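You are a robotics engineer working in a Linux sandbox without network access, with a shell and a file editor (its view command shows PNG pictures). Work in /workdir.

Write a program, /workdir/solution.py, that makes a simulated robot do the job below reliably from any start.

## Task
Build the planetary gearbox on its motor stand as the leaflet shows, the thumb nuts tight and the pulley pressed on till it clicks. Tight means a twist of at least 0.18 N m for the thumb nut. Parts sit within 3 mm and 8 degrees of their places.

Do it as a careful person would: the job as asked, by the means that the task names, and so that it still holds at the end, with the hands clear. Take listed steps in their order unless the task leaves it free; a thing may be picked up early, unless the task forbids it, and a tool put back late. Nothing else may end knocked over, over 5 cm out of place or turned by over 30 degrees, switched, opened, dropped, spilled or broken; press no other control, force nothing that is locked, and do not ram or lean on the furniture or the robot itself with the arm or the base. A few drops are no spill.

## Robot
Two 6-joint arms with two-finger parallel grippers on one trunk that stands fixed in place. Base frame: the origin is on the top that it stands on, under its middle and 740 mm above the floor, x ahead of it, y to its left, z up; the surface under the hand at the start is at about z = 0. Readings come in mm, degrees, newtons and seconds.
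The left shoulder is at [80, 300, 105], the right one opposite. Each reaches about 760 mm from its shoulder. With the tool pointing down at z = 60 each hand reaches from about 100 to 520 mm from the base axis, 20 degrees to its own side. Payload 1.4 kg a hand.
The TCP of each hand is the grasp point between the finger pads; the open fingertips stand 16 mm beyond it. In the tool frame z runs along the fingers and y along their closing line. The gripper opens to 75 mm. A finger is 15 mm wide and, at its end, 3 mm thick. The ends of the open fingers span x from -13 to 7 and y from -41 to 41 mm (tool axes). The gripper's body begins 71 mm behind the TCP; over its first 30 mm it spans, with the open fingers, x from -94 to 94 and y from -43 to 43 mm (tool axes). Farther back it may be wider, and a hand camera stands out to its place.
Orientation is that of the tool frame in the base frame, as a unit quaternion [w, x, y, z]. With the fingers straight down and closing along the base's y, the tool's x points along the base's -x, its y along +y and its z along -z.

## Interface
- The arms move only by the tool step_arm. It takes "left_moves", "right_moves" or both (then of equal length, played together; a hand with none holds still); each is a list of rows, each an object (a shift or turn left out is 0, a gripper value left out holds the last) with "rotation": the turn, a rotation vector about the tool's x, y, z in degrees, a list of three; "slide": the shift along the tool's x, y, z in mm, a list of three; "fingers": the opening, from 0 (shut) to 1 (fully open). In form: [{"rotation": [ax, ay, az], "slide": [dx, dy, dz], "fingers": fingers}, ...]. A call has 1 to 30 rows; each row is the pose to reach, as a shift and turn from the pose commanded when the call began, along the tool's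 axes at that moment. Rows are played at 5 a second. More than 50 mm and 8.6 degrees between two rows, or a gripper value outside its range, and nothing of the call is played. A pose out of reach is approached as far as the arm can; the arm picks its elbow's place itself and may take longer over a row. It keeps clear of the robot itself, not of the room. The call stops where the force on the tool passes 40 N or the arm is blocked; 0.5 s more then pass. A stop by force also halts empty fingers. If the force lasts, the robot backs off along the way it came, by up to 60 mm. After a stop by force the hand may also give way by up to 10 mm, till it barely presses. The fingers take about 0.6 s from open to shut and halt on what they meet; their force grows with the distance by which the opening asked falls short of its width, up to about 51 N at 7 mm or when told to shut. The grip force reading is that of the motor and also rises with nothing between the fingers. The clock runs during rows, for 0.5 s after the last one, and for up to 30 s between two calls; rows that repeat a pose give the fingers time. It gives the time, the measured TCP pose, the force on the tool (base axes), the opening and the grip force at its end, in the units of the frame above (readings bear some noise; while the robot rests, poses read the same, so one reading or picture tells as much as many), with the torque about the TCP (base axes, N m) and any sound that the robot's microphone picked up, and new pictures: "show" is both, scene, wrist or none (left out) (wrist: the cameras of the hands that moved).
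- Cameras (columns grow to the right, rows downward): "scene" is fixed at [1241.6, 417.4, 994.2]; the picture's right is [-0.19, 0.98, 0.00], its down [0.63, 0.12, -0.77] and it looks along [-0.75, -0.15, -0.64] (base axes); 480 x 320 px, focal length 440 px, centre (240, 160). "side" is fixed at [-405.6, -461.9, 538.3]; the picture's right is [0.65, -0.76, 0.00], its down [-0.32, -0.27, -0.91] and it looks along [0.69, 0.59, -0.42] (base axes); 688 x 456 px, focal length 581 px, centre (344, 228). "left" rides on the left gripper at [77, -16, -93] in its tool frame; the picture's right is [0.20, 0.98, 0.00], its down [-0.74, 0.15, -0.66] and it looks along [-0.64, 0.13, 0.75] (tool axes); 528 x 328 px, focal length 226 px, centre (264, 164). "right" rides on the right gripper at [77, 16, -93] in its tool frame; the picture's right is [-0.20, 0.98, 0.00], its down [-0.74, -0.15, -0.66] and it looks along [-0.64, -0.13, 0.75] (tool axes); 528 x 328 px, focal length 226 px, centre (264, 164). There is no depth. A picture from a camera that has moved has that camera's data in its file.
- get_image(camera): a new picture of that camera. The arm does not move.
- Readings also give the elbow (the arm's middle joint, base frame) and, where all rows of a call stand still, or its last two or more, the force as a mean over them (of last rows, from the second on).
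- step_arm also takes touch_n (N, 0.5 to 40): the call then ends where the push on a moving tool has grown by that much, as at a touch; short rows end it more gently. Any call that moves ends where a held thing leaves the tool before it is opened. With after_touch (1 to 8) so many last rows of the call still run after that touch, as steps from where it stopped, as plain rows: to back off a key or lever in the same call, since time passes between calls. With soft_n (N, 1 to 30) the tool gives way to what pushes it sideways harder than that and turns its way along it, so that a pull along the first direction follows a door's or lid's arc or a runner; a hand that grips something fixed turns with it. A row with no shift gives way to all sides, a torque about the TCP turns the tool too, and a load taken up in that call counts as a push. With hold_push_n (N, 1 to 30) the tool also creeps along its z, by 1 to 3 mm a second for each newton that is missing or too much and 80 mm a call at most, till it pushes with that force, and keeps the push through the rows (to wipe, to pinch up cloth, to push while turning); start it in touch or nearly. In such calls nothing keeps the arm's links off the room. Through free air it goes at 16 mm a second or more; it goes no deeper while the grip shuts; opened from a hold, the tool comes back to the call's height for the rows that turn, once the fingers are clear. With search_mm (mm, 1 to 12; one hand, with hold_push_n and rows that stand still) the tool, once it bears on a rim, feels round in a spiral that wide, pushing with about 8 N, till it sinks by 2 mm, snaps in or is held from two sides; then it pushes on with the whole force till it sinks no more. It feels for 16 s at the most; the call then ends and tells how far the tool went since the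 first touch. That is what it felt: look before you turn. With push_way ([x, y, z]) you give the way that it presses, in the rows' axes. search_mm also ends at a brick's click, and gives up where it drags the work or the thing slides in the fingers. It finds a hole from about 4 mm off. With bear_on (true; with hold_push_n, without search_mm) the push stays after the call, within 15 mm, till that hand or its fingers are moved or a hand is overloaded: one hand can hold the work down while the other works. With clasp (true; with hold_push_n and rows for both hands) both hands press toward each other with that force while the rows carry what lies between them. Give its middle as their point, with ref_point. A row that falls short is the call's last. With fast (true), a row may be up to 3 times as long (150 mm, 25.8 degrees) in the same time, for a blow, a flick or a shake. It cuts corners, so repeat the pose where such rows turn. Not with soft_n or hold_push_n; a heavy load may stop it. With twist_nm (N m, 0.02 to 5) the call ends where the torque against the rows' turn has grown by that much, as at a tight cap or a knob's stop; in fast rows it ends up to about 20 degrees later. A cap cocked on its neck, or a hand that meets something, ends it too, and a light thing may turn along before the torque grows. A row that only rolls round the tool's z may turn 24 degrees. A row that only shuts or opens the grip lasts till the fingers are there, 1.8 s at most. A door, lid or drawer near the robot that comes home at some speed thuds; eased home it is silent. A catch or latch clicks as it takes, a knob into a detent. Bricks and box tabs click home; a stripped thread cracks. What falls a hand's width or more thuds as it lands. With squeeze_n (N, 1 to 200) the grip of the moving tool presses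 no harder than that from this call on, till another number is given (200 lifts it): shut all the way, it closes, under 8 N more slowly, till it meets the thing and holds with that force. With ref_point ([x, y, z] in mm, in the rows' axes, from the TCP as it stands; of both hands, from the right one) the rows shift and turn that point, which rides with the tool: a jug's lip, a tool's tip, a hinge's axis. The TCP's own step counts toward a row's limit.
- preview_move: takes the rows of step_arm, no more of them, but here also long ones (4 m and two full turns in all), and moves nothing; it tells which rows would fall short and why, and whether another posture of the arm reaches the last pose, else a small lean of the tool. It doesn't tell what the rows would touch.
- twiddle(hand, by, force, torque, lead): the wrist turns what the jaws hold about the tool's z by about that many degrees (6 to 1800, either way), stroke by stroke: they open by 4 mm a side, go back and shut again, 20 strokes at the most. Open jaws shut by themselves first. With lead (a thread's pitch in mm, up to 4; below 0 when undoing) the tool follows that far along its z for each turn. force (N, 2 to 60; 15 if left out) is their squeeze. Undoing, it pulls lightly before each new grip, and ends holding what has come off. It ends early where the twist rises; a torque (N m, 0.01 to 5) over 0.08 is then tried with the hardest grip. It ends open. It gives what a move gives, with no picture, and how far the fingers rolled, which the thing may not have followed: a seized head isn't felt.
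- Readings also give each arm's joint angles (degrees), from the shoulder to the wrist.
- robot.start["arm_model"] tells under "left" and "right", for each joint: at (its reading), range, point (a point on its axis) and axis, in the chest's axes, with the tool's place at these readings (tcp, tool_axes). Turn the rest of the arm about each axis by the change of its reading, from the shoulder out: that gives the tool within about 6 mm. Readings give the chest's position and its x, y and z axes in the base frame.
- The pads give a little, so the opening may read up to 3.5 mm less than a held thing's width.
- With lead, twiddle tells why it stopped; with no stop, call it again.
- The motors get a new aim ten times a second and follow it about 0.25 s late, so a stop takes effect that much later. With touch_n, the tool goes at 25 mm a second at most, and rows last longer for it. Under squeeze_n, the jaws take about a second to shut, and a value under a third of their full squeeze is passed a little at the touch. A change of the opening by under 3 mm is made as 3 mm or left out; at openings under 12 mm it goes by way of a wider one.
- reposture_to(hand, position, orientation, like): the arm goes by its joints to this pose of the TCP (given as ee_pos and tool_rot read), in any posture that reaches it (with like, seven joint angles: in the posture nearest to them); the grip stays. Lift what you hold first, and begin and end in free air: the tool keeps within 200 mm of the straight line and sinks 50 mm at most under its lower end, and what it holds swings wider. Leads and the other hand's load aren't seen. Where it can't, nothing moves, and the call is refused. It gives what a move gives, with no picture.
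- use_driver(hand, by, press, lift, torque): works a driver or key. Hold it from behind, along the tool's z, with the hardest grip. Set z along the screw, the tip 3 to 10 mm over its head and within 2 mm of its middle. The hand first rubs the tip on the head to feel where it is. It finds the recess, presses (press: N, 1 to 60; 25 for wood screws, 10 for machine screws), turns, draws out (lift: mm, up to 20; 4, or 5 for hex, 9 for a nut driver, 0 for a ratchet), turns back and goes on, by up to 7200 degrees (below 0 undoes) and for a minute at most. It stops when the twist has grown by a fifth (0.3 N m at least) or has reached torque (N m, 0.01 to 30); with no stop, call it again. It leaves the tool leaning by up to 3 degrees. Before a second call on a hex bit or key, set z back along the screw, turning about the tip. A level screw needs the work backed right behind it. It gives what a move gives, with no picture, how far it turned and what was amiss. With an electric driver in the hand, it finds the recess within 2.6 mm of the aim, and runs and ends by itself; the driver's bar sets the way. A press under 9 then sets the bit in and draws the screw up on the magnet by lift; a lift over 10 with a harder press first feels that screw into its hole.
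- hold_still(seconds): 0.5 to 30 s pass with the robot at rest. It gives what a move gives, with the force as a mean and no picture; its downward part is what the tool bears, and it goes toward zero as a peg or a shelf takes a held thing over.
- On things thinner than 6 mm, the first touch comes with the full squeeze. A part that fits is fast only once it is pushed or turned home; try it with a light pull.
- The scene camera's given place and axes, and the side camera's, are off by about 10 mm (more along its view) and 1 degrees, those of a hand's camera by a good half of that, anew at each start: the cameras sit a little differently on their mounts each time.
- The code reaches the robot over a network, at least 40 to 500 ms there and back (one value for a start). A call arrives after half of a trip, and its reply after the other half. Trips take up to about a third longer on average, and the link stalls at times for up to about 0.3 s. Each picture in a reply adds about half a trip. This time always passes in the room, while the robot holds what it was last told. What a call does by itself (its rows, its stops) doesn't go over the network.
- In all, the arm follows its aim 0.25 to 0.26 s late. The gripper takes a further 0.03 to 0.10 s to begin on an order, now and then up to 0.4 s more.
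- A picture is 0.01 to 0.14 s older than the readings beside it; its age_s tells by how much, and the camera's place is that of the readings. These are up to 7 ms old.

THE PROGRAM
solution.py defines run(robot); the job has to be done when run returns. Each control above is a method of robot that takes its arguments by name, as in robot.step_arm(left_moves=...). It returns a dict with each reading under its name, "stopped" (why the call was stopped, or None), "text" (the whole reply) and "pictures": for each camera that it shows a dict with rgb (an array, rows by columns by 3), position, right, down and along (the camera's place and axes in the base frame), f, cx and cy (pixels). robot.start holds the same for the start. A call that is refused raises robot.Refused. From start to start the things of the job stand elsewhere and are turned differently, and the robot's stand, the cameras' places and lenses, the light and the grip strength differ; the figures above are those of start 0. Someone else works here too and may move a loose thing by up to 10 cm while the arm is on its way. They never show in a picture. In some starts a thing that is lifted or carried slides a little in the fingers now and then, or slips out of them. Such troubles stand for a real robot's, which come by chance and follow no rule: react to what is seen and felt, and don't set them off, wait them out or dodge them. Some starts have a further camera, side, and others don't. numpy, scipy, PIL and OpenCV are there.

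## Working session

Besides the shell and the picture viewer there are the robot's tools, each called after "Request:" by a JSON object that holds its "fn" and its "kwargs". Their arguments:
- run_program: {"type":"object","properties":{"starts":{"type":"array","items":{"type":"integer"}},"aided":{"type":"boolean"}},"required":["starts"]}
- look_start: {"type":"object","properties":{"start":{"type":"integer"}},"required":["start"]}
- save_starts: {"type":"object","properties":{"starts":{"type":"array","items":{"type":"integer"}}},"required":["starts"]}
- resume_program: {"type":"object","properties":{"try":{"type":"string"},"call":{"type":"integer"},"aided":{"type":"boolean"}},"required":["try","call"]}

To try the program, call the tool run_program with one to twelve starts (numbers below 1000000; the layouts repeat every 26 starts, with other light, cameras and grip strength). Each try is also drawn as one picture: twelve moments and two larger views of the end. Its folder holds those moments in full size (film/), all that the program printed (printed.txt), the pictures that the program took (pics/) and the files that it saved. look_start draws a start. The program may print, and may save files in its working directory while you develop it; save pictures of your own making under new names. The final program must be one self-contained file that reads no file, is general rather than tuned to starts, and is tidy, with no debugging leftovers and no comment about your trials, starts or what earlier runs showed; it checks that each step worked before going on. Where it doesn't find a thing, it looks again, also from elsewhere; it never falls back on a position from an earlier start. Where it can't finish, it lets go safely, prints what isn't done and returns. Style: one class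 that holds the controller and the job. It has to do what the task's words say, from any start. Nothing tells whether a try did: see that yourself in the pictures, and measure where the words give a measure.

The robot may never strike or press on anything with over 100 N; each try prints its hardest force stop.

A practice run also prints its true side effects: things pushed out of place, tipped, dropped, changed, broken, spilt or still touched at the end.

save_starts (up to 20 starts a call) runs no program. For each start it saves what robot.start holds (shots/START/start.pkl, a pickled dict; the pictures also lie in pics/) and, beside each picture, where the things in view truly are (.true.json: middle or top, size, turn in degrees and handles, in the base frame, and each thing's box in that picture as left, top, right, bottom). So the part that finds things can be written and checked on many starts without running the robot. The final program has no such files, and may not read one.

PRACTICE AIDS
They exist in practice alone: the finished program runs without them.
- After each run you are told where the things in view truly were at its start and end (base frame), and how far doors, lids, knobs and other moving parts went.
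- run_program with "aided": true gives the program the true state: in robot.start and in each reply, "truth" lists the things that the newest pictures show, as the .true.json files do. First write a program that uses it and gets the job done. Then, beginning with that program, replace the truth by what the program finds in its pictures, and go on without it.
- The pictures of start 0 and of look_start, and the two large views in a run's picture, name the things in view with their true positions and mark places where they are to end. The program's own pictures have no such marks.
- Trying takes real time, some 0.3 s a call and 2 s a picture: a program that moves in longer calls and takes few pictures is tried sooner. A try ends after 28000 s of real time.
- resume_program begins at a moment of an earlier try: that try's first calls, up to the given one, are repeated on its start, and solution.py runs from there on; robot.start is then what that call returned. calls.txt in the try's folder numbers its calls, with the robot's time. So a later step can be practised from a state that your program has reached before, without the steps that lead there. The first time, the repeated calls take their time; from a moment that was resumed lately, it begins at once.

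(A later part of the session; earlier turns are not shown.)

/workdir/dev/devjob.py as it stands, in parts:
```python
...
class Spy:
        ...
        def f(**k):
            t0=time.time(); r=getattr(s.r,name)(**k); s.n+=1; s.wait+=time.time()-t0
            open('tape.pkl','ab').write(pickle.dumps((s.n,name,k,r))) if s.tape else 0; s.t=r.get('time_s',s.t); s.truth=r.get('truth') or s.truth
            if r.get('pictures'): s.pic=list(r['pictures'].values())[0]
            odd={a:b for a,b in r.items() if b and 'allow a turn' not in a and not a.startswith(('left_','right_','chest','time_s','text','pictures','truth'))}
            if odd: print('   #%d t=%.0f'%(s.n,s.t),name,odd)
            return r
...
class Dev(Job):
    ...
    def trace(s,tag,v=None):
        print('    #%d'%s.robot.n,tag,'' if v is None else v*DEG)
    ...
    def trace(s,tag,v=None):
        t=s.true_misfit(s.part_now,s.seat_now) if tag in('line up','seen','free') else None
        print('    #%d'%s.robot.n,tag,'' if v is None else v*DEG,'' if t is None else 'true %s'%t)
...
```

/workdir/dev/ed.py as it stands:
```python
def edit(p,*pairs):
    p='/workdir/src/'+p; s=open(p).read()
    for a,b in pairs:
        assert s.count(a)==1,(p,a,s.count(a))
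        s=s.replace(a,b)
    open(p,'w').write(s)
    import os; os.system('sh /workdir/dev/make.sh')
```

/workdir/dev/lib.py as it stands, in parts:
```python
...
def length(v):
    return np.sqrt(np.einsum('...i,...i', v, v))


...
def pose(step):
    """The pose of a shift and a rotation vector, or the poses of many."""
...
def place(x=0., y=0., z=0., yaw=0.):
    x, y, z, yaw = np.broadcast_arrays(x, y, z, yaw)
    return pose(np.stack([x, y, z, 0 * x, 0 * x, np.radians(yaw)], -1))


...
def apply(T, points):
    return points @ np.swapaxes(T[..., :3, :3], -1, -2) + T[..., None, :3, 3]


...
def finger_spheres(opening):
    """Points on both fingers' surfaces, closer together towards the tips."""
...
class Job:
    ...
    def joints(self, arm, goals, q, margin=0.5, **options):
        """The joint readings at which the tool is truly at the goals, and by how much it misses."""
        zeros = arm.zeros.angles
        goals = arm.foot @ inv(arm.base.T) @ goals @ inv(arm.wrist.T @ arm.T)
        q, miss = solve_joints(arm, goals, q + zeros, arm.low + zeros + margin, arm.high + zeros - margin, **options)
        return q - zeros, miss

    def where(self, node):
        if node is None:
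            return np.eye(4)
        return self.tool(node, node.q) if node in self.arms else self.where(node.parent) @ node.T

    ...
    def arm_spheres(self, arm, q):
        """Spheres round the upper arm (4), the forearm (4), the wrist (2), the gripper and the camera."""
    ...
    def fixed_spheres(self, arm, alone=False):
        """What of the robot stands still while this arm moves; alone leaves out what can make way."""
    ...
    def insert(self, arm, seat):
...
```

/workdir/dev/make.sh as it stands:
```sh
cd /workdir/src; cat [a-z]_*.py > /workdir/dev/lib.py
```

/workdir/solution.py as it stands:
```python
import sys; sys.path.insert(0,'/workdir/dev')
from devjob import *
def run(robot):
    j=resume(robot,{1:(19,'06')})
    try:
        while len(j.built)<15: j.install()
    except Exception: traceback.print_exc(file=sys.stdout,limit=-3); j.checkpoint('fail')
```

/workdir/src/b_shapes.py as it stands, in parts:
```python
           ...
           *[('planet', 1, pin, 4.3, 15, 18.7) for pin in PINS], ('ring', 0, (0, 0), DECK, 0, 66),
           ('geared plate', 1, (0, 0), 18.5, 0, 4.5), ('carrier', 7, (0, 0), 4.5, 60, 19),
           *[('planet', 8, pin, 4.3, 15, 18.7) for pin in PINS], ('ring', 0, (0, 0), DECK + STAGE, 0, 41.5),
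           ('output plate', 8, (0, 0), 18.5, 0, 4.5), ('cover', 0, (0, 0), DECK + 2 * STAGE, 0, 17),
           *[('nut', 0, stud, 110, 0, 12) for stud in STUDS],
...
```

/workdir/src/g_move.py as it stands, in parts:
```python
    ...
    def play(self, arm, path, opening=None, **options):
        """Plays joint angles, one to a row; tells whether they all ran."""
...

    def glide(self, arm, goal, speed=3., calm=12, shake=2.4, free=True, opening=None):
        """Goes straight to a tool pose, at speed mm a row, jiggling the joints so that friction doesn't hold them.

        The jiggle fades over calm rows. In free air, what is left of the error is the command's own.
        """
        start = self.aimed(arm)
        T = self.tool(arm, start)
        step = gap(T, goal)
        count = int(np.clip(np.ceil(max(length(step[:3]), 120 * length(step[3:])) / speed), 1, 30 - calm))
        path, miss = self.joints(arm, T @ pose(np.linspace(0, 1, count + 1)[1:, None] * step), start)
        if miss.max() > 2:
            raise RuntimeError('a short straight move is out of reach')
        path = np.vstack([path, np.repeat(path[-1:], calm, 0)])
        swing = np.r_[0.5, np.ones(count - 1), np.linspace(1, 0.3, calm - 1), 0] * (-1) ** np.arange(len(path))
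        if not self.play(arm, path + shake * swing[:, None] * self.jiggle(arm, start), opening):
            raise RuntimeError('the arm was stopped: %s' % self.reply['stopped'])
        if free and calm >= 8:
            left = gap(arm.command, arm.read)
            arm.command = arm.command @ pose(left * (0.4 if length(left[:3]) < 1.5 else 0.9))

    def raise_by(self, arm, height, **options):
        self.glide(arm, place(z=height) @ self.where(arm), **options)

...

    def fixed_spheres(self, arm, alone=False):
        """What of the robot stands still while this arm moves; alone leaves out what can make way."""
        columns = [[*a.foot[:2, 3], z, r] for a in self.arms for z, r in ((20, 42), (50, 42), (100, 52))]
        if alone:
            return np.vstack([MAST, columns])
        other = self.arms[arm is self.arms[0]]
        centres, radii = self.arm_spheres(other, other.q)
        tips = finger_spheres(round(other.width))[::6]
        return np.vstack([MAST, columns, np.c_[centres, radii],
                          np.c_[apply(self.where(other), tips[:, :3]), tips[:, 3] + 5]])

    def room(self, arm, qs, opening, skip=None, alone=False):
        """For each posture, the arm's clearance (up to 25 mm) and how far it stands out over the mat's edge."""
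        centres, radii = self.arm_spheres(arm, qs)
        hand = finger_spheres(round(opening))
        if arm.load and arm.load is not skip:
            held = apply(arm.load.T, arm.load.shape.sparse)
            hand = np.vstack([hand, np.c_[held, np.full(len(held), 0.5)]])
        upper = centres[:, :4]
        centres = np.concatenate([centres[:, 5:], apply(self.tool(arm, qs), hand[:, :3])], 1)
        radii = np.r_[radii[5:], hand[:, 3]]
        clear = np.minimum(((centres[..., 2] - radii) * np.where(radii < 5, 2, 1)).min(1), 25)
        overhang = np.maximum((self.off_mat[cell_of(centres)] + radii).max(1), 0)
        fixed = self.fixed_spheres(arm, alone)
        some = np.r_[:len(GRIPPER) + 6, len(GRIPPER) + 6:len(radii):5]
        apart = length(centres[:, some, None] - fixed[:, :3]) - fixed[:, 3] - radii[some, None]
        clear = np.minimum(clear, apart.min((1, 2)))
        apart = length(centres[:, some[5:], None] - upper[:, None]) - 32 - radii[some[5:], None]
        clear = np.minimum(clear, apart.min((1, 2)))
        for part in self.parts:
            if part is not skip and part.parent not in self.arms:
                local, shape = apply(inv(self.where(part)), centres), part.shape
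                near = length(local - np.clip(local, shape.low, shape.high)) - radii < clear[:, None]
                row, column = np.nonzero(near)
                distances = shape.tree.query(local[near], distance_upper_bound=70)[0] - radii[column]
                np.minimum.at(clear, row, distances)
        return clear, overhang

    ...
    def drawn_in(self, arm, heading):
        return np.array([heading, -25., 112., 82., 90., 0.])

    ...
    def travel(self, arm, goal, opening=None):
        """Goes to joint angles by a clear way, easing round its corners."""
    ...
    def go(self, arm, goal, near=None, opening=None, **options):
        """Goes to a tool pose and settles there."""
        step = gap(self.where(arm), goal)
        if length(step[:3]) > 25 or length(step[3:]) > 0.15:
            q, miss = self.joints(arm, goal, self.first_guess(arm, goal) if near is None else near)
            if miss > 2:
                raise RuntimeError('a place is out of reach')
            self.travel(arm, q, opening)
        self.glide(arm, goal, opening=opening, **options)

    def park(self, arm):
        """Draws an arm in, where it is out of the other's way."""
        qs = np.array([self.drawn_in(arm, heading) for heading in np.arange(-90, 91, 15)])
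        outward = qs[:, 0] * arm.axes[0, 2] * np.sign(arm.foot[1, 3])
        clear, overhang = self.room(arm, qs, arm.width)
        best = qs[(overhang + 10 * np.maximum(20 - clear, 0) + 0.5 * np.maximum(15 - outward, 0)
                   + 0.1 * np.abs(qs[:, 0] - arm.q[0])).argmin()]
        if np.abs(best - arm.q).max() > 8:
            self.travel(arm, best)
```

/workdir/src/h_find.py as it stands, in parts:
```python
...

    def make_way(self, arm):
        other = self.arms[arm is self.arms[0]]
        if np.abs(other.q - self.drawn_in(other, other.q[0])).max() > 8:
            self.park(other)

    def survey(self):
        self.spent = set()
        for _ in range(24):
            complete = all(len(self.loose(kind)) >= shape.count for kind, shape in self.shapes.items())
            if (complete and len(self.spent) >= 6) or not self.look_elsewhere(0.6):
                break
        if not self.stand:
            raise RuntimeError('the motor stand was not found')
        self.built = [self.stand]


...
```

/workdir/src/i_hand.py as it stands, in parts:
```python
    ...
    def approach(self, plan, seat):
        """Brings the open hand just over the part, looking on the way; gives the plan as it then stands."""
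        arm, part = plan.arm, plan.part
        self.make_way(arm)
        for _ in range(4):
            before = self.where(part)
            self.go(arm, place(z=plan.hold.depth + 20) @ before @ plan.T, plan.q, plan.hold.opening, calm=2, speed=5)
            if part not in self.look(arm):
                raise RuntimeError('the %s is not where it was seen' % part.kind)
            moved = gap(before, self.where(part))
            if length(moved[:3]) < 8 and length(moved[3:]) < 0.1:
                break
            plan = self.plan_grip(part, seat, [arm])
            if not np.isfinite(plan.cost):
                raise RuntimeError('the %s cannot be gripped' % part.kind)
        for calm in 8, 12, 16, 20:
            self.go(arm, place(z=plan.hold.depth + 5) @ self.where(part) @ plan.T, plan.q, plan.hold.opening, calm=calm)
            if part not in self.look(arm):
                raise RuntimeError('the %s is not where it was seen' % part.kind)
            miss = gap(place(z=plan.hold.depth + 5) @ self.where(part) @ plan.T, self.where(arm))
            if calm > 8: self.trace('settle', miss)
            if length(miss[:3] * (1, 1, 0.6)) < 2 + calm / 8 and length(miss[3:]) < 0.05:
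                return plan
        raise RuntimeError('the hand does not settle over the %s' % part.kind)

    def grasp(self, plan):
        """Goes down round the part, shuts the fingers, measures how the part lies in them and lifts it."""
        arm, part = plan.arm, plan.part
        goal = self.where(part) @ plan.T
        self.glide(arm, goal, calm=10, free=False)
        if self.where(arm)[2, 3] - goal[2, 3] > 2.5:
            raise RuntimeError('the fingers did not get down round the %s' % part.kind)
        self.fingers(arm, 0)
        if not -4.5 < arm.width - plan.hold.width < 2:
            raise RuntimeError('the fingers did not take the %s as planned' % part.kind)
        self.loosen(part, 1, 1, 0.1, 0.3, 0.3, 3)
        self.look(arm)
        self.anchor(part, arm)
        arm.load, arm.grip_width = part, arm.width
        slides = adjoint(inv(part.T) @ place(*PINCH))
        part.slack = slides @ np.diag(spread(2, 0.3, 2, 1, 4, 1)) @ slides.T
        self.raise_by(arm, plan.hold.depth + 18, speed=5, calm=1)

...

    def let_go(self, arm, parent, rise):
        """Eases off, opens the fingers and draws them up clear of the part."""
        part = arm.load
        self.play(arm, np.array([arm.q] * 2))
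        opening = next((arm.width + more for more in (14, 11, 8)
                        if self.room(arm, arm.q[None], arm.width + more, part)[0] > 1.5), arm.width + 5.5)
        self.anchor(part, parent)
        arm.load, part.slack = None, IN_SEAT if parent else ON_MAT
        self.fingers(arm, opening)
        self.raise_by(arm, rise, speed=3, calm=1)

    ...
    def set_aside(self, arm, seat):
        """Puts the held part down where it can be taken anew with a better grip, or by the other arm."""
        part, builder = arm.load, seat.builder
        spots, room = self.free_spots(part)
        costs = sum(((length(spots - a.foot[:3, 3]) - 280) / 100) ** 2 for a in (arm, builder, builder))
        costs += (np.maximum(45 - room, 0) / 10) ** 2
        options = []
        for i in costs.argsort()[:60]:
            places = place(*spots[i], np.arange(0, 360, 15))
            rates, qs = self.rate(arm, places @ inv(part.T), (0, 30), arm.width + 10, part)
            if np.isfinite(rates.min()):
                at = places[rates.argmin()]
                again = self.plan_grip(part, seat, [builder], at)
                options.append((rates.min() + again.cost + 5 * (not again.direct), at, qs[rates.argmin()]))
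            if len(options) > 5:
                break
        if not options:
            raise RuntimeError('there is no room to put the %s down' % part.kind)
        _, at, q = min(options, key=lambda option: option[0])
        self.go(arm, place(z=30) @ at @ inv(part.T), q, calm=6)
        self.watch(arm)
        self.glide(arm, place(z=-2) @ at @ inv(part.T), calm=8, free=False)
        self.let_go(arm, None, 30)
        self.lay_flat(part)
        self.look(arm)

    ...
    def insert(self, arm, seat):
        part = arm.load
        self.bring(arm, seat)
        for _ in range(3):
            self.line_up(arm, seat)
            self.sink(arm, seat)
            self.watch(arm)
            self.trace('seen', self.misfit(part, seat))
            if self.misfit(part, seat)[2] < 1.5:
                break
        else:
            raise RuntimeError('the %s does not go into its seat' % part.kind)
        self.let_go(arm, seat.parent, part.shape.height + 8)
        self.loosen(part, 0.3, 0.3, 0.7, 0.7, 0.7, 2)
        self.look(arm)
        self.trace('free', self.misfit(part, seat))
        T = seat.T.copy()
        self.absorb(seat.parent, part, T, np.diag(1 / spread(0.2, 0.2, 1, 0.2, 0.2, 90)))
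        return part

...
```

Request:
{"fn": "resume_program", "kwargs": {"try": "019_start1", "call": 193, "aided": true}}

```text
start 1: the program ran to its end; ended at 527 s after 64 calls; force stops 0; side effects: none; picture: runs/021_start1/film.png
truly, at the start (base frame, mm): gearbox motor stand middle [331.0, 153.0, 61.0], turned 114.0 degrees; planet carrier middle [253.0, 536.0, 12.0], turned 26.0 degrees; sun gear middle [206.0, 160.0, 7.0], turned 91.0 degrees; planet gear middle [135.0, -35.0, 7.0], turned -115.0 degrees; planet gear middle [149.0, -220.0, 7.0], turned -5.0 degrees; planet gear middle [449.0, -128.0, 7.0], turned 22.0 degrees; ring gear middle [473.0, 332.0, 12.0], turned -104.0 degrees; geared carrier plate middle [418.0, 656.0, 12.0], turned -168.0 degrees; planet carrier middle [386.0, 472.0, 12.0], turned 170.0 degrees; planet gear middle [325.0, 299.0, 7.0], turned -119.0 degrees; planet gear middle [121.0, 42.0, 7.0], turned -85.0 degrees; planet gear middle [494.0, -19.0, 7.0], turned -109.0 degrees; ring gear middle [257.0, 397.0, 12.0], turned -179.0 degrees; output plate middle [244.0, 664.0, 18.0], turned 148.0 degrees; gearbox cover middle [385.0, -25.0, 7.0], turned -87.0 degrees; ball bearing middle [49.0, -90.0, 5.0], turned -70.0 degrees
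truly, at the end (base frame, mm): gearbox motor stand middle [333.0, 153.0, 61.0], turned 115.0 degrees; planet carrier middle [335.0, 161.0, 68.0], turned -7.0 degrees; sun gear middle [328.0, 162.0, 68.0], turned 109.0 degrees; planet gear middle [309.0, 138.0, 68.0], turned 28.0 degrees; planet gear middle [149.0, -220.0, 7.0], turned -5.0 degrees; planet gear middle [449.0, -128.0, 7.0], turned 22.0 degrees; ring gear middle [473.0, 332.0, 12.0], turned -104.0 degrees; geared carrier plate middle [324.0, 169.0, 87.0], turned 113.0 degrees; planet carrier middle [324.0, 169.0, 91.0], turned 114.0 degrees; planet gear middle [357.0, 158.0, 68.0], turned -122.0 degrees; planet gear middle [316.0, 189.0, 68.0], turned -121.0 degrees; planet gear middle [494.0, -19.0, 7.0], turned -109.0 degrees; ring gear middle [321.0, 163.0, 68.0], turned -5.0 degrees; output plate middle [244.0, 664.0, 18.0], turned 148.0 degrees; gearbox cover middle [385.0, -25.0, 7.0], turned -87.0 degrees; ball bearing middle [49.0, -90.0, 5.0], turned -70.0 degrees
 free [ 0.28 -0.07  0.27 -0.05 -0.56 -0.11] true [0.35 0.23 0.5  0.  ]
  TRUE stand [328.56 162.52] -65.0 carr(0.1 -1.2 56.0 y58 t0) sun(0.2 -0.7 61.0 y-6 t0) plan(14.4 -27.2 61.0 y-13 t0) gear(0.1 -0.8 75.0 y58 t0) plan(16.5 24.8 61.0 y-11 t0) plan(-29.3 -0.2 61.0 y-11 t0) ring(-0.4 -1.0 56.0 y-0 t0)
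== 07 call 220 t=449 real 94 cpu 7
  grasp carrier left at [404. 466.] cost 1.0 tilt 0 direct True q [-27.  31.  83.  67.  92.  21.]
    width 60.5 inhand [ 1.    0.27  1.24  0.14 -0.14  0.59]
    #234 line up [ 0.52 -1.07 20.9  -0.17 -0.08 -0.13] true [ 0.21 -0.93 20.5  -0.53]
    #236 line up [-1.    0.66 21.8  -0.    0.19 -0.37] true [-1.97  0.87 21.5  -0.53]
    #238 line up [-1.04 -0.62 22.03 -0.08  0.19 -0.12] true [-1.78 -1.12 21.5  -0.53]
    #240 line up [ 0.52  0.4  23.05  0.11 -0.12  0.1 ] true [ 0.23  0.13 22.5   0.47]
    #242 line up [ 0.13 -0.16 21.94 -0.15  0.    0.07] true [-0.77  0.03 21.5   0.47]
    #243 sink 13.9 [ 0.63  0.05 14.01 -0.14 -0.22  0.06] 
    #244 sink 6.0 [-0.07  0.36  6.4  -0.03  0.02 -0.05] 
    #245 sink -1.6 [-0.34 -0.16  0.59 -0.37 -0.1   0.17] 
    #246 sink -3.0 [-0.34 -0.5   0.64 -0.14 -0.09 -0.17] 
   look 89 BAD ['planet 0.40 c1.00 s0 e0.2 x1.5']
    #247 seen [-0.39 -0.18  0.81 -0.23 -0.08 -0.22] true [ 0.11  0.06 -0.5  -0.53]
    #251 free [-0.45 -0.2   0.97 -0.09  0.21 -0.01] true [ 0.11  0.06 -0.5  -0.53]
  TRUE stand [328.56 162.52] -65.0 carr(0.1 -1.2 56.0 y58 t0) sun(0.2 -0.7 61.0 y-6 t0) plan(14.0 -28.1 61.0 y-12 t0) gear(-0.3 -1.7 75.0 y58 t0) carr(-0.3 -1.5 79.0 y59 t0) plan(16.1 23.9 61.0 y-12 t0) plan(-29.3 -0.2 61.0 y-11 t0) ring(-0.4 -1.0 56.0 y-0 t0)
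== 08 call 251 t=514 real 195 cpu 13
  grasp planet left at [ 149. -220.] cost 5.0 tilt 20 direct True q [81. 56. 43. 64. 97. 13.]
   #257 t=527 step_arm {'left hand out of reach, approached as far as the arm can': "row 5 (row 5: the arm would meet the robot's body; short by 4.0 mm and 1.0 degrees)"}
Traceback (most recent call last):
  File "/workdir/dev/devjob.py", line 74, in grasp
    Job.grasp(s,plan); print('    width %.1f'%plan.arm.grip_width,'inhand',gap(inv(plan.T),plan.part.T)*DEG)
    ~~~~~~~~~^^^^^^^^
  File "/workdir/dev/lib.py", line 1374, in grasp
    self.glide(arm, goal, calm=10, free=False)
    ~~~~~~~~~~^^^^^^^^^^^^^^^^^^^^^^^^^^^^^^^^
  File "/workdir/dev/lib.py", line 1055, in glide
    raise RuntimeError('the arm was stopped: %s' % self.reply['stopped'])
RuntimeError: the arm was stopped: None
== fail call 257 t=527 real 205 cpu 14
```

```bash
cd /workdir; python3 - <<'E'
import sys; sys.path.insert(0,'/workdir/dev')
from devjob import *
class R: start=pickle.load(open('/workdir/shots/1/start.pkl','rb'))
os.chdir('/tmp')
j=Dev(R(),'/workdir/runs/021_start1/ck_fail.pkl')
a=j.arms[0]; print(a.q,j.arms[1].q)
c,r=j.arm_spheres(a,a.q); f=j.fixed_spheres(a)
d=length(c[:,None]-f[:,:3])-f[:,3]-r[:,None]
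for i in range(len(c)): k=d[i].argmin(); print(i,c[i].round(),r[i],'->',k,f[k].round(),d[i,k].round())
print(j.reply['text'])
E
ls runs/021_start1/film
```

```text
[80.95 55.03 46.89 61.13 97.57 13.05] [-14.56 -25.05 111.8   82.    90.22   0.43]
0 [ 71. 231. 138.] 42.0 -> 33 [ 60. 300. 100.  52.] -14.0
1 [ 79. 177. 176.] 42.0 -> 33 [ 60. 300. 100.  52.] 51.0
2 [ 87. 123. 213.] 42.0 -> 12 [-34.   0. 185.  30.] 103.0
3 [ 95.  69. 250.] 42.0 -> 13 [-42.   0. 210.  30.] 86.0
4 [104.   7. 252.] 42.0 -> 13 [-42.   0. 210.  30.] 80.0
5 [114. -55. 254.] 42.0 -> 13 [-42.   0. 210.  30.] 99.0
6 [ 123. -117.  256.] 42.0 -> 59 [ 128. -297.  251.   21.] 117.0
7 [ 133. -180.  258.] 42.0 -> 59 [ 128. -297.  251.   21.] 55.0
8 [ 143. -240.  200.] 42.0 -> 59 [ 128. -297.  251.   21.] 15.0
9 [ 143. -213.  154.] 42.0 -> 36 [  60. -300.  100.   52.] 38.0
10 [ 143. -212.  156.] 42.0 -> 36 [  60. -300.  100.   52.] 39.0
11 [ 149. -224.  118.] 32.0 -> 36 [  60. -300.  100.   52.] 35.0
12 [ 119. -157.  119.] 16.0 -> 36 [  60. -300.  100.   52.] 88.0
13 [ 137. -263.  120.] 22.0 -> 36 [  60. -300.  100.   52.] 14.0
14 [ 163. -252.  120.] 22.0 -> 36 [  60. -300.  100.   52.] 41.0
15 [ 188. -240.  121.] 22.0 -> 36 [  60. -300.  100.   52.] 69.0
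16 [ 125. -238.  110.] 22.0 -> 36 [  60. -300.  100.   52.] 17.0
17 [ 151. -226.  110.] 22.0 -> 36 [  60. -300.  100.   52.] 44.0
18 [ 176. -214.  111.] 22.0 -> 36 [  60. -300.  100.   52.] 71.0
19 [ 113. -210.   99.] 22.0 -> 36 [  60. -300.  100.   52.] 30.0
20 [ 138. -198.  100.] 22.0 -> 36 [  60. -300.  100.   52.] 54.0
21 [ 164. -187.  100.] 22.0 -> 36 [  60. -300.  100.   52.] 80.0
22 [  90. -142.   72.] 21.0 -> 36 [  60. -300.  100.   52.] 90.0
time_s: 526.8
left_ee_pos: [153.3, -209.1, 22.2]
left_tool_rot: [0.148, 0.543, 0.824, -0.063]
left_ft_force: [-0.8, 6.4, -0.6]
left_moment: [-0.01, 0.01, -0.01]
left_width: 47.5
left_grip_force: 0.2
left_joint angles: [80.9, 55.1, 0.0, 46.8, 61.2, 97.6, 13.1]
left_elbow: [96.9, 67.0, 255.9]
left hand out of reach, approached as far as the arm can: row 5 (row 5: the arm would meet the robot's body; short by 4.0 mm and 1.0 degrees)
right_ee_pos: [208.1, -338.8, 173.7]
right_tool_rot: [0.097, 0.13, 0.987, -0.014]
right_ft_force: [0.3, 0.3, -0.5]
right_moment: [-0.03, -0.03, 0.0]
right_width: 14.1
right_grip_force: 0.0
right_joint angles: [-14.6, -25.0, 0.0, 111.8, 82.1, 90.2, 0.4]
right_elbow: [-27.8, -276.9, 344.0]
left joints allow a turn about the tool's z of: [0.0, -90.0]
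chest position: [0.0, -0.0, 105.0]
chest axes: [[1.0, 0.0, 0.0], [0.0, 1.0, 0.0], [0.0, 0.0, 1.0]]
00_392s.png
01_418s.png
02_418s.png
03_441s.png
04_441s.png
05_465s.png
06_465s.png
07_492s.png
08_492s.png
09_520s.png
10_520s.png
11_527s.png
```

View /workdir/runs/021_start1/film.png

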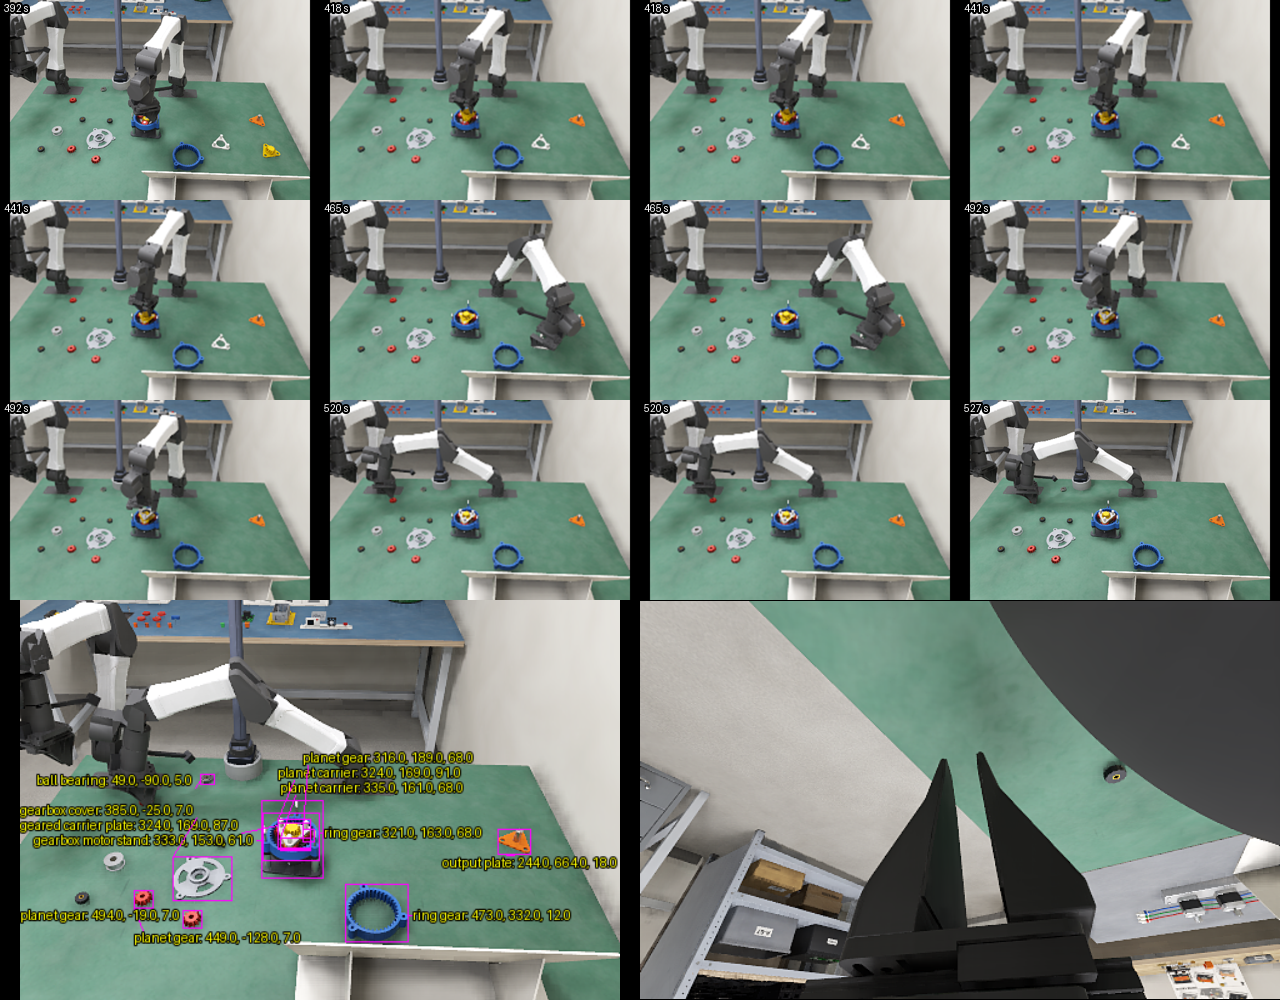

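```bash
cd /workdir; python3 - <<'E'
import sys; sys.path.insert(0,'/workdir/dev')
from ed import edit
s=open('src/g_move.py').read()
a=s.index("    def fixed_spheres"); b=s.index("    def room(")
s=s[:a]+'''    def other(self, arm):
        return self.arms[arm is self.arms[0]]

    def fixed_spheres(self, arm, berth=0., alone=False):
        """What of the robot stands still while this arm moves, with a berth round it; alone, as if it had made way."""
        other = self.other(arm)
        own, far = (np.array([[*a.foot[:2, 3], z, r] for z, r in ((20, 42), (50, 42), (100, 52))]) for a in (arm, other))
        if alone:
            rest = np.array([[*other.foot[:2, 3], z, 70] for z in range(150, 400, 50)])
        else:
            tips = finger_spheres(round(other.width))[::6]
            rest = np.vstack([np.column_stack(self.arm_spheres(other, other.q)),
                              np.c_[apply(self.where(other), tips[:, :3]), tips[:, 3] + 5]])
        return np.vstack([own, MAST + (0, 0, 0, berth / 3), np.vstack([far, rest]) + (0, 0, 0, berth)])

'''+s[b:]
a=s.index("    def park(")
s=s[:a]+'''    def make_way(self, arm, goal):
        """Draws the other arm in and turns it away, unless it is well clear of this one's goal."""
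        other = self.other(arm)
        qs = np.array([other.q] + [self.drawn_in(other, heading) for heading in np.arange(-135, 136, 15)])
        centres, radii = self.arm_spheres(other, qs)
        needed, sizes = self.arm_spheres(arm, np.linspace(arm.q, goal, 5))
        apart = (length(centres[:, None, :, None] - needed[:, None]) - radii[:, None] - sizes).min((1, 2, 3))
        clear, overhang = self.room(other, qs, other.width)
        costs = overhang + 10 * np.maximum(20 - clear, 0) + np.maximum(110 - apart, 0) + 0.1 * np.abs(qs - other.q).max(1)
        costs[0] += 50 * (np.abs(other.q - self.drawn_in(other, other.q[0])).max() > 8) - 10
        if costs.argmin():
            self.travel(other, qs[costs.argmin()])
'''
open('src/g_move.py','w').write(s)
s=open('src/h_find.py').read()
a=s.index("    def make_way"); b=s.index("    def survey")
s=s[:a]+s[b:]
s=s.replace("self.make_way(arm)","self.make_way(arm, q)")
open('src/h_find.py','w').write(s)
edit('g_move.py',("fixed = self.fixed_spheres(arm, alone)","fixed = self.fixed_spheres(arm, 24, alone)"),
("""            self.travel(arm, q, opening)
        self.glide""","""            self.make_way(arm, q)
            self.travel(arm, q, opening)
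        self.glide"""))
edit('i_hand.py',("        self.make_way(arm)\n",""))
edit('b_shapes.py',("('geared plate', 1, (0, 0), 18.5, 0, 4.5), ('carrier', 7, (0, 0), 4.5, 60, 19)","('geared plate', 1, (0, 0), 18.8, 0, 4.5), ('carrier', 7, (0, 0), 4.3, 60, 19)"),("('output plate', 8, (0, 0), 18.5, 0, 4.5)","('output plate', 8, (0, 0), 18.8, 0, 4.5)"))
E
sed -i "s/{1:(19,'06')}/{1:(21,'08')}/" solution.py
```

```text
(no output)
```

Request:
{"fn": "resume_program", "kwargs": {"try": "021_start1", "call": 251, "aided": true}}

```text
start 1: the program ran to its end; ended at 721 s after 102 calls; force stops 0; side effects: none; picture: runs/022_start1/film.png
truly, at the start (base frame, mm): gearbox motor stand middle [331.0, 153.0, 61.0], turned 114.0 degrees; planet carrier middle [253.0, 536.0, 12.0], turned 26.0 degrees; sun gear middle [206.0, 160.0, 7.0], turned 91.0 degrees; planet gear middle [135.0, -35.0, 7.0], turned -115.0 degrees; planet gear middle [149.0, -220.0, 7.0], turned -5.0 degrees; planet gear middle [449.0, -128.0, 7.0], turned 22.0 degrees; ring gear middle [473.0, 332.0, 12.0], turned -104.0 degrees; geared carrier plate middle [418.0, 656.0, 12.0], turned -168.0 degrees; planet carrier middle [386.0, 472.0, 12.0], turned 170.0 degrees; planet gear middle [325.0, 299.0, 7.0], turned -119.0 degrees; planet gear middle [121.0, 42.0, 7.0], turned -85.0 degrees; planet gear middle [494.0, -19.0, 7.0], turned -109.0 degrees; ring gear middle [257.0, 397.0, 12.0], turned -179.0 degrees; output plate middle [244.0, 664.0, 18.0], turned 148.0 degrees; gearbox cover middle [385.0, -25.0, 7.0], turned -87.0 degrees; ball bearing middle [49.0, -90.0, 5.0], turned -70.0 degrees
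truly, at the end (base frame, mm): gearbox motor stand middle [333.0, 153.0, 61.0], turned 115.0 degrees; planet carrier middle [335.0, 162.0, 68.0], turned -7.0 degrees; sun gear middle [328.0, 162.0, 68.0], turned 109.0 degrees; planet gear middle [310.0, 139.0, 68.0], turned 27.0 degrees; planet gear middle [357.0, 160.0, 91.0], turned 144.0 degrees; planet gear middle [316.0, 190.0, 91.0], turned 85.0 degrees; ring gear middle [473.0, 332.0, 12.0], turned -104.0 degrees; geared carrier plate middle [325.0, 170.0, 87.0], turned 113.0 degrees; planet carrier middle [325.0, 170.0, 91.0], turned 113.0 degrees; planet gear middle [357.0, 159.0, 68.0], turned -121.0 degrees; planet gear middle [316.0, 190.0, 68.0], turned -120.0 degrees; planet gear middle [494.0, -19.0, 7.0], turned -109.0 degrees; ring gear middle [321.0, 163.0, 68.0], turned -5.0 degrees; output plate middle [244.0, 664.0, 18.0], turned 148.0 degrees; gearbox cover middle [385.0, -25.0, 7.0], turned -87.0 degrees; ball bearing middle [49.0, -90.0, 5.0], turned -70.0 degrees
   #296 sink -3.0 [ 0.17  1.02 -0.65  0.53 -0.14 -0.19] 
    #297 seen [-0.2   0.37 -0.61  0.6  -0.01  1.9 ] true [ 0.08 -0.53  0.7   2.13]
    #301 free [-0.05  0.28 -0.77  0.12  0.    2.08] true [ 0.08 -0.53  0.7   2.13]
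  TRUE stand [328.56 162.52] -65.0 carr(0.1 -1.2 56.0 y58 t0) sun(0.2 -0.7 61.0 y-7 t0) plan(14.4 -27.2 61.0 y-13 t0) plan(16.1 23.9 84.0 y14 t0) gear(0.1 -0.9 75.0 y57 t0) carr(0.1 -0.9 79.0 y57 t0) plan(15.2 24.3 61.0 y-12 t0) plan(-30.2 0.2 61.0 y-11 t0) ring(-0.4 -1.0 56.0 y-0 t0)
== 09 call 301 t=612 real 222 cpu 10
  grasp planet right at [ 451. -133.] cost 9.4 tilt 0 direct False q [19. 41. 70. 68. 89. 53.]
    width 32.5 inhand [ 0.93 -0.89 -0.46 -0.01  0.01 -0.  ]
  grasp planet left at [171.  10.] cost 0.8 tilt 0 direct True q [ 62.  16. 108.  58.  92.  60.]
    width 32.5 inhand [-0.91 -0.64 -0.87  0.02  0.17 -0.31]
    #334 line up [ 0.19  0.88 22.25  0.28  0.01  0.27] true [-0.28  0.35 23.7   0.76]
    #336 line up [ 0.74  1.05 21.73  0.13 -0.21 -0.43] true [ 0.65  0.71 23.7  -0.24]
    #338 line up [-0.45 -0.23 21.21  0.1   0.06  0.04] true [-0.86 -0.94 22.7   0.76]
    #339 sink 13.2 [-0.38 -0.47 12.49 -0.02  0.09  0.05] 
    #340 sink 4.5 [-0.4  -0.62  4.59 -0.05 -0.03 -0.05] 
    #341 sink -3.0 [ 0.21  0.02 -1.11  0.08  0.06 -0.21] 
   look 119 BAD ['planet 0.28 c1.00 s1 e0.2 x1.6']
    #342 seen [ 0.41 -0.33 -0.92  0.11  0.02 -0.13] true [ 0.74  0.04  0.7  -0.24]
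    #346 free [ 0.34 -0.46 -0.82  0.02 -0.26 -0.35] true [ 0.74  0.04  0.7  -0.24]
  TRUE stand [328.56 162.52] -65.0 carr(-0.8 -0.7 56.0 y58 t0) sun(0.2 -0.7 61.0 y-6 t0) plan(13.5 -26.8 61.0 y-13 t0) plan(14.3 24.7 84.0 y14 t0) plan(-30.2 0.2 84.0 y-15 t0) gear(-0.8 -0.3 75.0 y58 t0) carr(-0.8 -0.3 79.0 y58 t0) plan(15.2 24.3 61.0 y-11 t0) plan(-30.2 0.2 61.0 y-10 t0) ring(-0.4 -1.0 56.0 y-0 t0)
== 10 call 346 t=703 real 395 cpu 16
  grasp planet right at [497. -25.] cost 10.9 tilt 20 direct False q [ 33.  48.  56.  54.  86. -11.]
Traceback (most recent call last):
  File "/workdir/dev/lib.py", line 1459, in fetch
    self.grasp(plan)
    ~~~~~~~~~~^^^^^^
  File "/workdir/dev/devjob.py", line 74, in grasp
    Job.grasp(s,plan); print('    width %.1f'%plan.arm.grip_width,'inhand',gap(inv(plan.T),plan.part.T)*DEG)
    ~~~~~~~~~^^^^^^^^
  File "/workdir/dev/lib.py", line 1377, in grasp
    raise RuntimeError('the fingers did not get down round the %s' % part.kind)
RuntimeError: the fingers did not get down round the planet
== fail call 353 t=721 real 407 cpu 17
```

```bash
cd /workdir; python3 - <<'E'
import sys; sys.path.insert(0,'/workdir/dev')
from ed import edit
edit('i_hand.py',("""        self.glide(arm, goal, calm=10, free=False)
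        if self.where(arm)[2, 3] - goal[2, 3] > 2.5:
            raise""","""        for allowed in 1.5, 2, 2.5:
            self.glide(arm, goal, calm=10)
            if allowed > 1.5: self.trace('down', gap(goal, self.where(arm)))
            if self.where(arm)[2, 3] - goal[2, 3] < allowed:
                break
        else:
            raise"""))
edit('g_move.py',("(0.4 if length(left[:3]) < 1.5 else 0.9)","(0.4 if length(left[:3]) < 1.5 else min(0.8, 5 / length(left[:3])))"))
E
sed -i "s/{1:(21,'08')}/{1:(22,'10')}/" solution.py
```

```text
(no output)
```

Request:
{"fn": "resume_program", "kwargs": {"try": "022_start1", "call": 346, "aided": true}}

```text
start 1: the program ran to its end; ended at 920 s after 103 calls; force stops 0; side effects: none; picture: runs/023_start1/film.png
truly, at the start (base frame, mm): gearbox motor stand middle [331.0, 153.0, 61.0], turned 114.0 degrees; planet carrier middle [253.0, 536.0, 12.0], turned 26.0 degrees; sun gear middle [206.0, 160.0, 7.0], turned 91.0 degrees; planet gear middle [135.0, -35.0, 7.0], turned -115.0 degrees; planet gear middle [149.0, -220.0, 7.0], turned -5.0 degrees; planet gear middle [449.0, -128.0, 7.0], turned 22.0 degrees; ring gear middle [473.0, 332.0, 12.0], turned -104.0 degrees; geared carrier plate middle [418.0, 656.0, 12.0], turned -168.0 degrees; planet carrier middle [386.0, 472.0, 12.0], turned 170.0 degrees; planet gear middle [325.0, 299.0, 7.0], turned -119.0 degrees; planet gear middle [121.0, 42.0, 7.0], turned -85.0 degrees; planet gear middle [494.0, -19.0, 7.0], turned -109.0 degrees; ring gear middle [257.0, 397.0, 12.0], turned -179.0 degrees; output plate middle [244.0, 664.0, 18.0], turned 148.0 degrees; gearbox cover middle [385.0, -25.0, 7.0], turned -87.0 degrees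; ball bearing middle [49.0, -90.0, 5.0], turned -70.0 degrees
truly, at the end (base frame, mm): gearbox motor stand middle [333.0, 153.0, 61.0], turned 115.0 degrees; planet carrier middle [336.0, 162.0, 68.0], turned -7.0 degrees; planet gear middle [311.0, 139.0, 68.0], turned 29.0 degrees; planet gear middle [358.0, 159.0, 91.0], turned 146.0 degrees; planet gear middle [316.0, 190.0, 91.0], turned 86.0 degrees; ring gear middle [331.0, 157.0, 93.0], turned 115.0 degrees; geared carrier plate middle [326.0, 169.0, 87.0], turned 112.0 degrees; planet carrier middle [325.0, 169.0, 91.0], turned 113.0 degrees; planet gear middle [358.0, 159.0, 68.0], turned -121.0 degrees; planet gear middle [311.0, 138.0, 91.0], turned -34.0 degrees; ring gear middle [321.0, 163.0, 68.0], turned -5.0 degrees; output plate middle [324.0, 157.0, 116.0], turned -127.0 degrees; gearbox cover middle [385.0, -25.0, 7.0], turned -87.0 degrees; ball bearing middle [49.0, -90.0, 5.0], turned -70.0 degrees; thumb nut middle [282.0, -133.0, 7.0], turned 178.0 degrees; thumb nut middle [455.0, -248.0, 7.0], turned -80.0 degrees
-0.54 43.5   0.  ]
    #408 line up [-0.68 -0.04 44.88 -0.07  0.31  0.37] true [-0.89 -1.03 43.5   0.  ]
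    #410 line up [ 0.29 -0.02 44.88 -0.04 -0.14 -0.04] true [ 0.44 -0.54 44.5   0.  ]
    #411 sink 36.5 [ 1.04 -0.48 37.26  0.19 -0.11 -0.02] 
    #412 sink 29.3 [ 0.44  0.46 29.88 -0.08 -0.17  0.15] 
    #413 sink 21.9 [ 0.23  0.02 23.02 -0.09 -0.33 -0.11] 
    #414 sink 15.0 [ 0.22  0.54 14.28  0.08 -0.05  0.23] 
    #415 sink 6.3 [ 0.54 -0.25  6.11  0.16 -0.15 -0.08] 
    #416 sink -1.9 [ 0.17 -0.52 -0.13  0.13 -0.32 -0.08] 
    #417 sink -3.0 [ 0.36 -0.3  -0.07  0.24 -0.5   0.08] 
    #418 seen [ 0.57 -0.37 -0.07  0.1  -0.17  0.51] true [-0.47 -0.12  0.5   0.  ]
    #422 free [ 0.76 -0.47 -0.3  -0.06 -0.24  0.72] true [-0.47 -0.12  0.5   0.  ]
  TRUE stand [328.56 162.52] -65.0 carr(0.1 -1.2 56.0 y58 t0) plan(14.4 -27.2 61.0 y-11 t0) plan(15.6 25.2 84.0 y-14 t0) plan(-30.2 0.2 84.0 y-13 t0) ring(-0.5 -0.1 81.0 y0 t0) gear(0.1 -0.9 75.0 y57 t0) carr(0.1 -0.8 79.0 y58 t0) plan(15.2 24.3 61.0 y-11 t0) plan(-30.2 0.2 61.0 y-10 t0) plan(14.8 -26.3 84.0 y-11 t0) ring(-0.4 -1.0 56.0 y-0 t0)
== 12 call 422 t=862 real 462 cpu 14
  grasp output plate left at [263. 658.] cost 1.5 tilt 0 direct True q [-55.  37.  72.  73.  92. -60.]
    width 13.0 inhand [ 0.47 -0.22 -0.49 -0.15  0.13 -0.12]
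    #436 line up [ 0.7  -0.12  7.14  0.14 -0.27 -0.04] true [ 0.59 -0.89  8.2  -0.  ]
    #438 line up [-0.12  1.09  7.67 -0.06 -0.2  -0.14] true [ 0.06  0.43  8.2  -0.  ]
    #440 line up [ 0.69  0.41  6.79  0.01 -0.22 -0.04] true [ 0.99  0.03  7.2  -0.  ]
    #442 line up [ 0.56  0.33  6.5   0.2  -0.33 -0.14] true [ 0.99  0.03  7.2  -0.  ]
    #444 line up [0.27 0.51 7.98 0.14 0.01 0.16] true [ 0.99  0.03  8.2  -0.  ]
    #445 sink -0.5 [-0.68 -0.04 -0.1  -0.23  0.01 -0.22] 
    #446 sink -3.0 [-0.14  0.58 -0.27 -0.09  0.3  -0.06] 
    #447 seen [ 0.13  0.35 -0.09 -0.14  0.24 -0.06] true [ 0.99  0.03  0.2  -0.  ]
Traceback (most recent call last):
  File "/workdir/dev/lib.py", line 1412, in let_go
    self.raise_by(arm, rise, speed=3, calm=1)
    ~~~~~~~~~~~~~^^^^^^^^^^^^^^^^^^^^^^^^^^^^
  File "/workdir/dev/lib.py", line 1061, in raise_by
    self.glide(arm, place(z=height) @ self.where(arm), **options)
    ~~~~~~~~~~^^^^^^^^^^^^^^^^^^^^^^^^^^^^^^^^^^^^^^^^^^^^^^^^^^^
  File "/workdir/dev/lib.py", line 1051, in glide
    raise RuntimeError('a short straight move is out of reach')
RuntimeError: a short straight move is out of reach
== fail call 449 t=920 real 609 cpu 20
```

```bash
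cd /workdir; python3 - <<'E'
import sys; sys.path.insert(0,'/workdir/dev')
from ed import edit
edit('g_move.py',("free=True, opening=None):","free=True, opening=None, strict=True):"),
("""        if miss.max() > 2:
            raise RuntimeError('a short straight move is out of reach')
""","""        if miss.max() > 2 and strict:
            raise RuntimeError('a short straight move is out of reach')
        if miss.max() > 2:
            path = self.joints(arm, goals, start, firmness=20.)[0]
"""),
("        path, miss = self.joints(arm, T @ pose(np.linspace(0, 1, count + 1)[1:, None] * step), start)","        goals = T @ pose(np.linspace(0, 1, count + 1)[1:, None] * step)\n        path, miss = self.joints(arm, goals, start)"),
("""    def raise_by(self, arm, height, **options):
        self.glide(arm, place(z=height) @ self.where(arm), **options)""","""    def raise_by(self, arm, height, speed=4.):
        self.glide(arm, place(z=height) @ self.where(arm), speed, calm=1, strict=False)"""))
edit('i_hand.py',("self.raise_by(arm, plan.hold.depth + 18, speed=5, calm=1)","self.raise_by(arm, plan.hold.depth + 18, speed=5)"),
("self.raise_by(arm, rise, speed=3, calm=1)","self.raise_by(arm, depth + 14, speed=3)"),
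("def let_go(self, arm, parent, rise):","def let_go(self, arm, parent):"),
("""        self.play(arm, np.array([arm.q] * 2))
""","""        depth = part.shape.height - (inv(part.T) @ place(*TIP))[2, 3]
        self.play(arm, np.array([arm.q] * 2))
"""),
("self.let_go(arm, None, 30)","self.let_go(arm, None)"),
("self.let_go(arm, seat.parent, part.shape.height + 8)","self.let_go(arm, seat.parent)"))
E
grep "==" runs/023_start1/printed.txt
sed -i "s/{1:(22,'10')}/{1:(23,'12')}/" solution.py
```

```text
== 11 call 390 t=791 real 164 cpu 8
== 12 call 422 t=862 real 462 cpu 14
== fail call 449 t=920 real 609 cpu 20
```

Request:
{"fn": "resume_program", "kwargs": {"try": "023_start1", "call": 422, "aided": true}}

```text
start 1: the program ran to its end; ended at 980 s after 57 calls; force stops 0; side effects: none; picture: runs/024_start1/film.png
truly, at the start (base frame, mm): gearbox motor stand middle [331.0, 153.0, 61.0], turned 114.0 degrees; planet carrier middle [253.0, 536.0, 12.0], turned 26.0 degrees; sun gear middle [206.0, 160.0, 7.0], turned 91.0 degrees; planet gear middle [135.0, -35.0, 7.0], turned -115.0 degrees; planet gear middle [149.0, -220.0, 7.0], turned -5.0 degrees; planet gear middle [449.0, -128.0, 7.0], turned 22.0 degrees; ring gear middle [473.0, 332.0, 12.0], turned -104.0 degrees; geared carrier plate middle [418.0, 656.0, 12.0], turned -168.0 degrees; planet carrier middle [386.0, 472.0, 12.0], turned 170.0 degrees; planet gear middle [325.0, 299.0, 7.0], turned -119.0 degrees; planet gear middle [121.0, 42.0, 7.0], turned -85.0 degrees; planet gear middle [494.0, -19.0, 7.0], turned -109.0 degrees; ring gear middle [257.0, 397.0, 12.0], turned -179.0 degrees; output plate middle [244.0, 664.0, 18.0], turned 148.0 degrees; gearbox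 cover middle [385.0, -25.0, 7.0], turned -87.0 degrees; ball bearing middle [49.0, -90.0, 5.0], turned -70.0 degrees
truly, at the end (base frame, mm): gearbox motor stand middle [333.0, 153.0, 61.0], turned 115.0 degrees; planet gear middle [310.0, 139.0, 68.0], turned 29.0 degrees; planet gear middle [316.0, 190.0, 91.0], turned 86.0 degrees; ring gear middle [331.0, 157.0, 93.0], turned 115.0 degrees; planet carrier middle [325.0, 169.0, 91.0], turned 113.0 degrees; planet gear middle [310.0, 138.0, 91.0], turned -33.0 degrees; ring gear middle [321.0, 163.0, 68.0], turned -5.0 degrees; output plate middle [324.0, 156.0, 116.0], turned -127.0 degrees; gearbox cover middle [332.0, 168.0, 112.0], turned -125.0 degrees; ball bearing middle [49.0, -90.0, 5.0], turned -70.0 degrees; thumb nut middle [282.0, -133.0, 7.0], turned 178.0 degrees; thumb nut middle [455.0, -248.0, 7.0], turned -80.0 degrees; thumb nut middle [285.0, -8.0, 7.0], turned 88.0 degrees; belt pulley middle [356.0, -220.0, 9.0], turned 90.0 degrees; leaflet middle [655.0, 400.0, 133.0], turned -90.0 degrees
  73.  92. -60.]
    width 13.0 inhand [ 0.23  0.07 -1.23  0.09  0.05 -0.08]
    #436 line up [ 2.12  0.14  4.58  0.14 -0.64  0.2 ] true [ 2.83 -0.75  5.2  -0.  ]
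    #438 line up [-0.62  0.16  7.31 -0.08 -0.01  0.01] true [-0.33 -0.5   8.2  -0.  ]
    #440 line up [ 0.2  -0.58  7.14  0.12 -0.19 -0.15] true [ 0.59 -0.89  8.2   0.  ]
    #442 line up [ 0.37  1.05  7.2   0.05 -0.14 -0.09] true [ 0.46  1.35  8.2  -0.  ]
    #444 line up [-0.05 -0.43  6.69  0.19 -0.09 -0.16] true [-0.33 -0.5   7.2  -0.  ]
    #445 sink -1.3 [-1.47  0.12 -0.05 -0.03  0.21 -0.22] 
    #446 sink -3.0 [-0.79  0.93 -0.31 -0.1   0.43 -0.06] 
    #447 seen [-0.19  0.64 -0.2  -0.19  0.32 -0.15] true [ 0.46  1.35  0.2  -0.  ]
    #451 free [-0.29  0.75  0.41  0.17 -0.15  0.06] true [ 0.06  0.43  0.2  -0.  ]
  TRUE stand [328.56 162.52] -65.0 carr(-0.5 0.2 56.0 y57 t0) plan(13.5 -26.8 61.0 y-11 t0) plan(15.6 25.2 84.0 y-13 t0) plan(-30.2 0.2 84.0 y-14 t0) ring(-0.5 -0.1 81.0 y0 t0) gear(0.5 0.0 75.0 y57 t0) carr(0.5 0.2 79.0 y58 t0) plan(15.6 25.2 61.0 y-11 t0) plan(-29.8 1.1 61.0 y-11 t0) plan(14.4 -27.2 84.0 y-13 t0) ring(-0.4 -1.0 56.0 y-0 t0) outp(0.5 -0.3 98.0 y58 t0)
== 13 call 451 t=925 real 184 cpu 10
  grasp cover left at [389. -35.] cost 1.8 tilt 10 direct True q [ 44.  49.  54.  74. 100.  59.]
    width 39.5 inhand [ 0.01  0.29 -0.27 -0.02  0.   -0.03]
    #465 line up [-0.86 -1.14 18.88 -0.28 -0.04 -0.23] true [-1.67 -0.82 19.   -0.  ]
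    #467 line up [-0.3   1.97 18.68  0.43  0.15 -0.13] true [-0.36  2.54 18.   -0.  ]
    #469 line up [-0.04 -0.69 21.23 -0.22 -0.13  0.13] true [ 0.54 -0.49 21.    0.  ]
    #471 line up [-0.28 -0.15 20.59 -0.03 -0.04 -0.13] true [-0.86 -0.24 20.    0.  ]
    #472 sink 12.0 [ 0.51 -0.12 12.54 -0.29  0.02  0.33] 
    #473 sink 4.5 [-0.14 -0.12  4.55  0.02 -0.1   0.13] 
    #474 sink -3.0 [ 0.11 -0.29 -0.17 -0.39 -0.04  0.11] 
   look 163 BAD ['planet 0.34 c1.00 s1 e0.2 x1.7']
    #475 seen [-0.05 -0.41 -0.09 -0.38 -0.04  0.16] true [-0.04  0.33  0.    0.  ]
    #479 free [-0.22 -0.37 -0.18 -0.16 -0.04  0.17] true [-0.04  0.33  0.    0.  ]
  TRUE stand [328.56 162.52] -65.0 plan(13.5 -26.8 61.0 y-11 t0) plan(15.6 25.2 84.0 y-13 t0) plan(-30.2 0.2 84.0 y-14 t0) ring(-0.5 -0.1 81.0 y0 t0) gear(0.5 0.0 75.0 y57 t0) carr(0.1 -0.8 79.0 y58 t0) plan(15.6 25.2 61.0 y-11 t0) plan(-29.8 1.1 61.0 y-11 t0) plan(14.4 -27.2 84.0 y-13 t0) ring(-0.4 -1.0 56.0 y-0 t0) outp(0.5 -0.3 98.0 y58 t0) cove(-0.3 -0.2 105.0 y0 t0)
== 14 call 479 t=980 real 377 cpu 14
```

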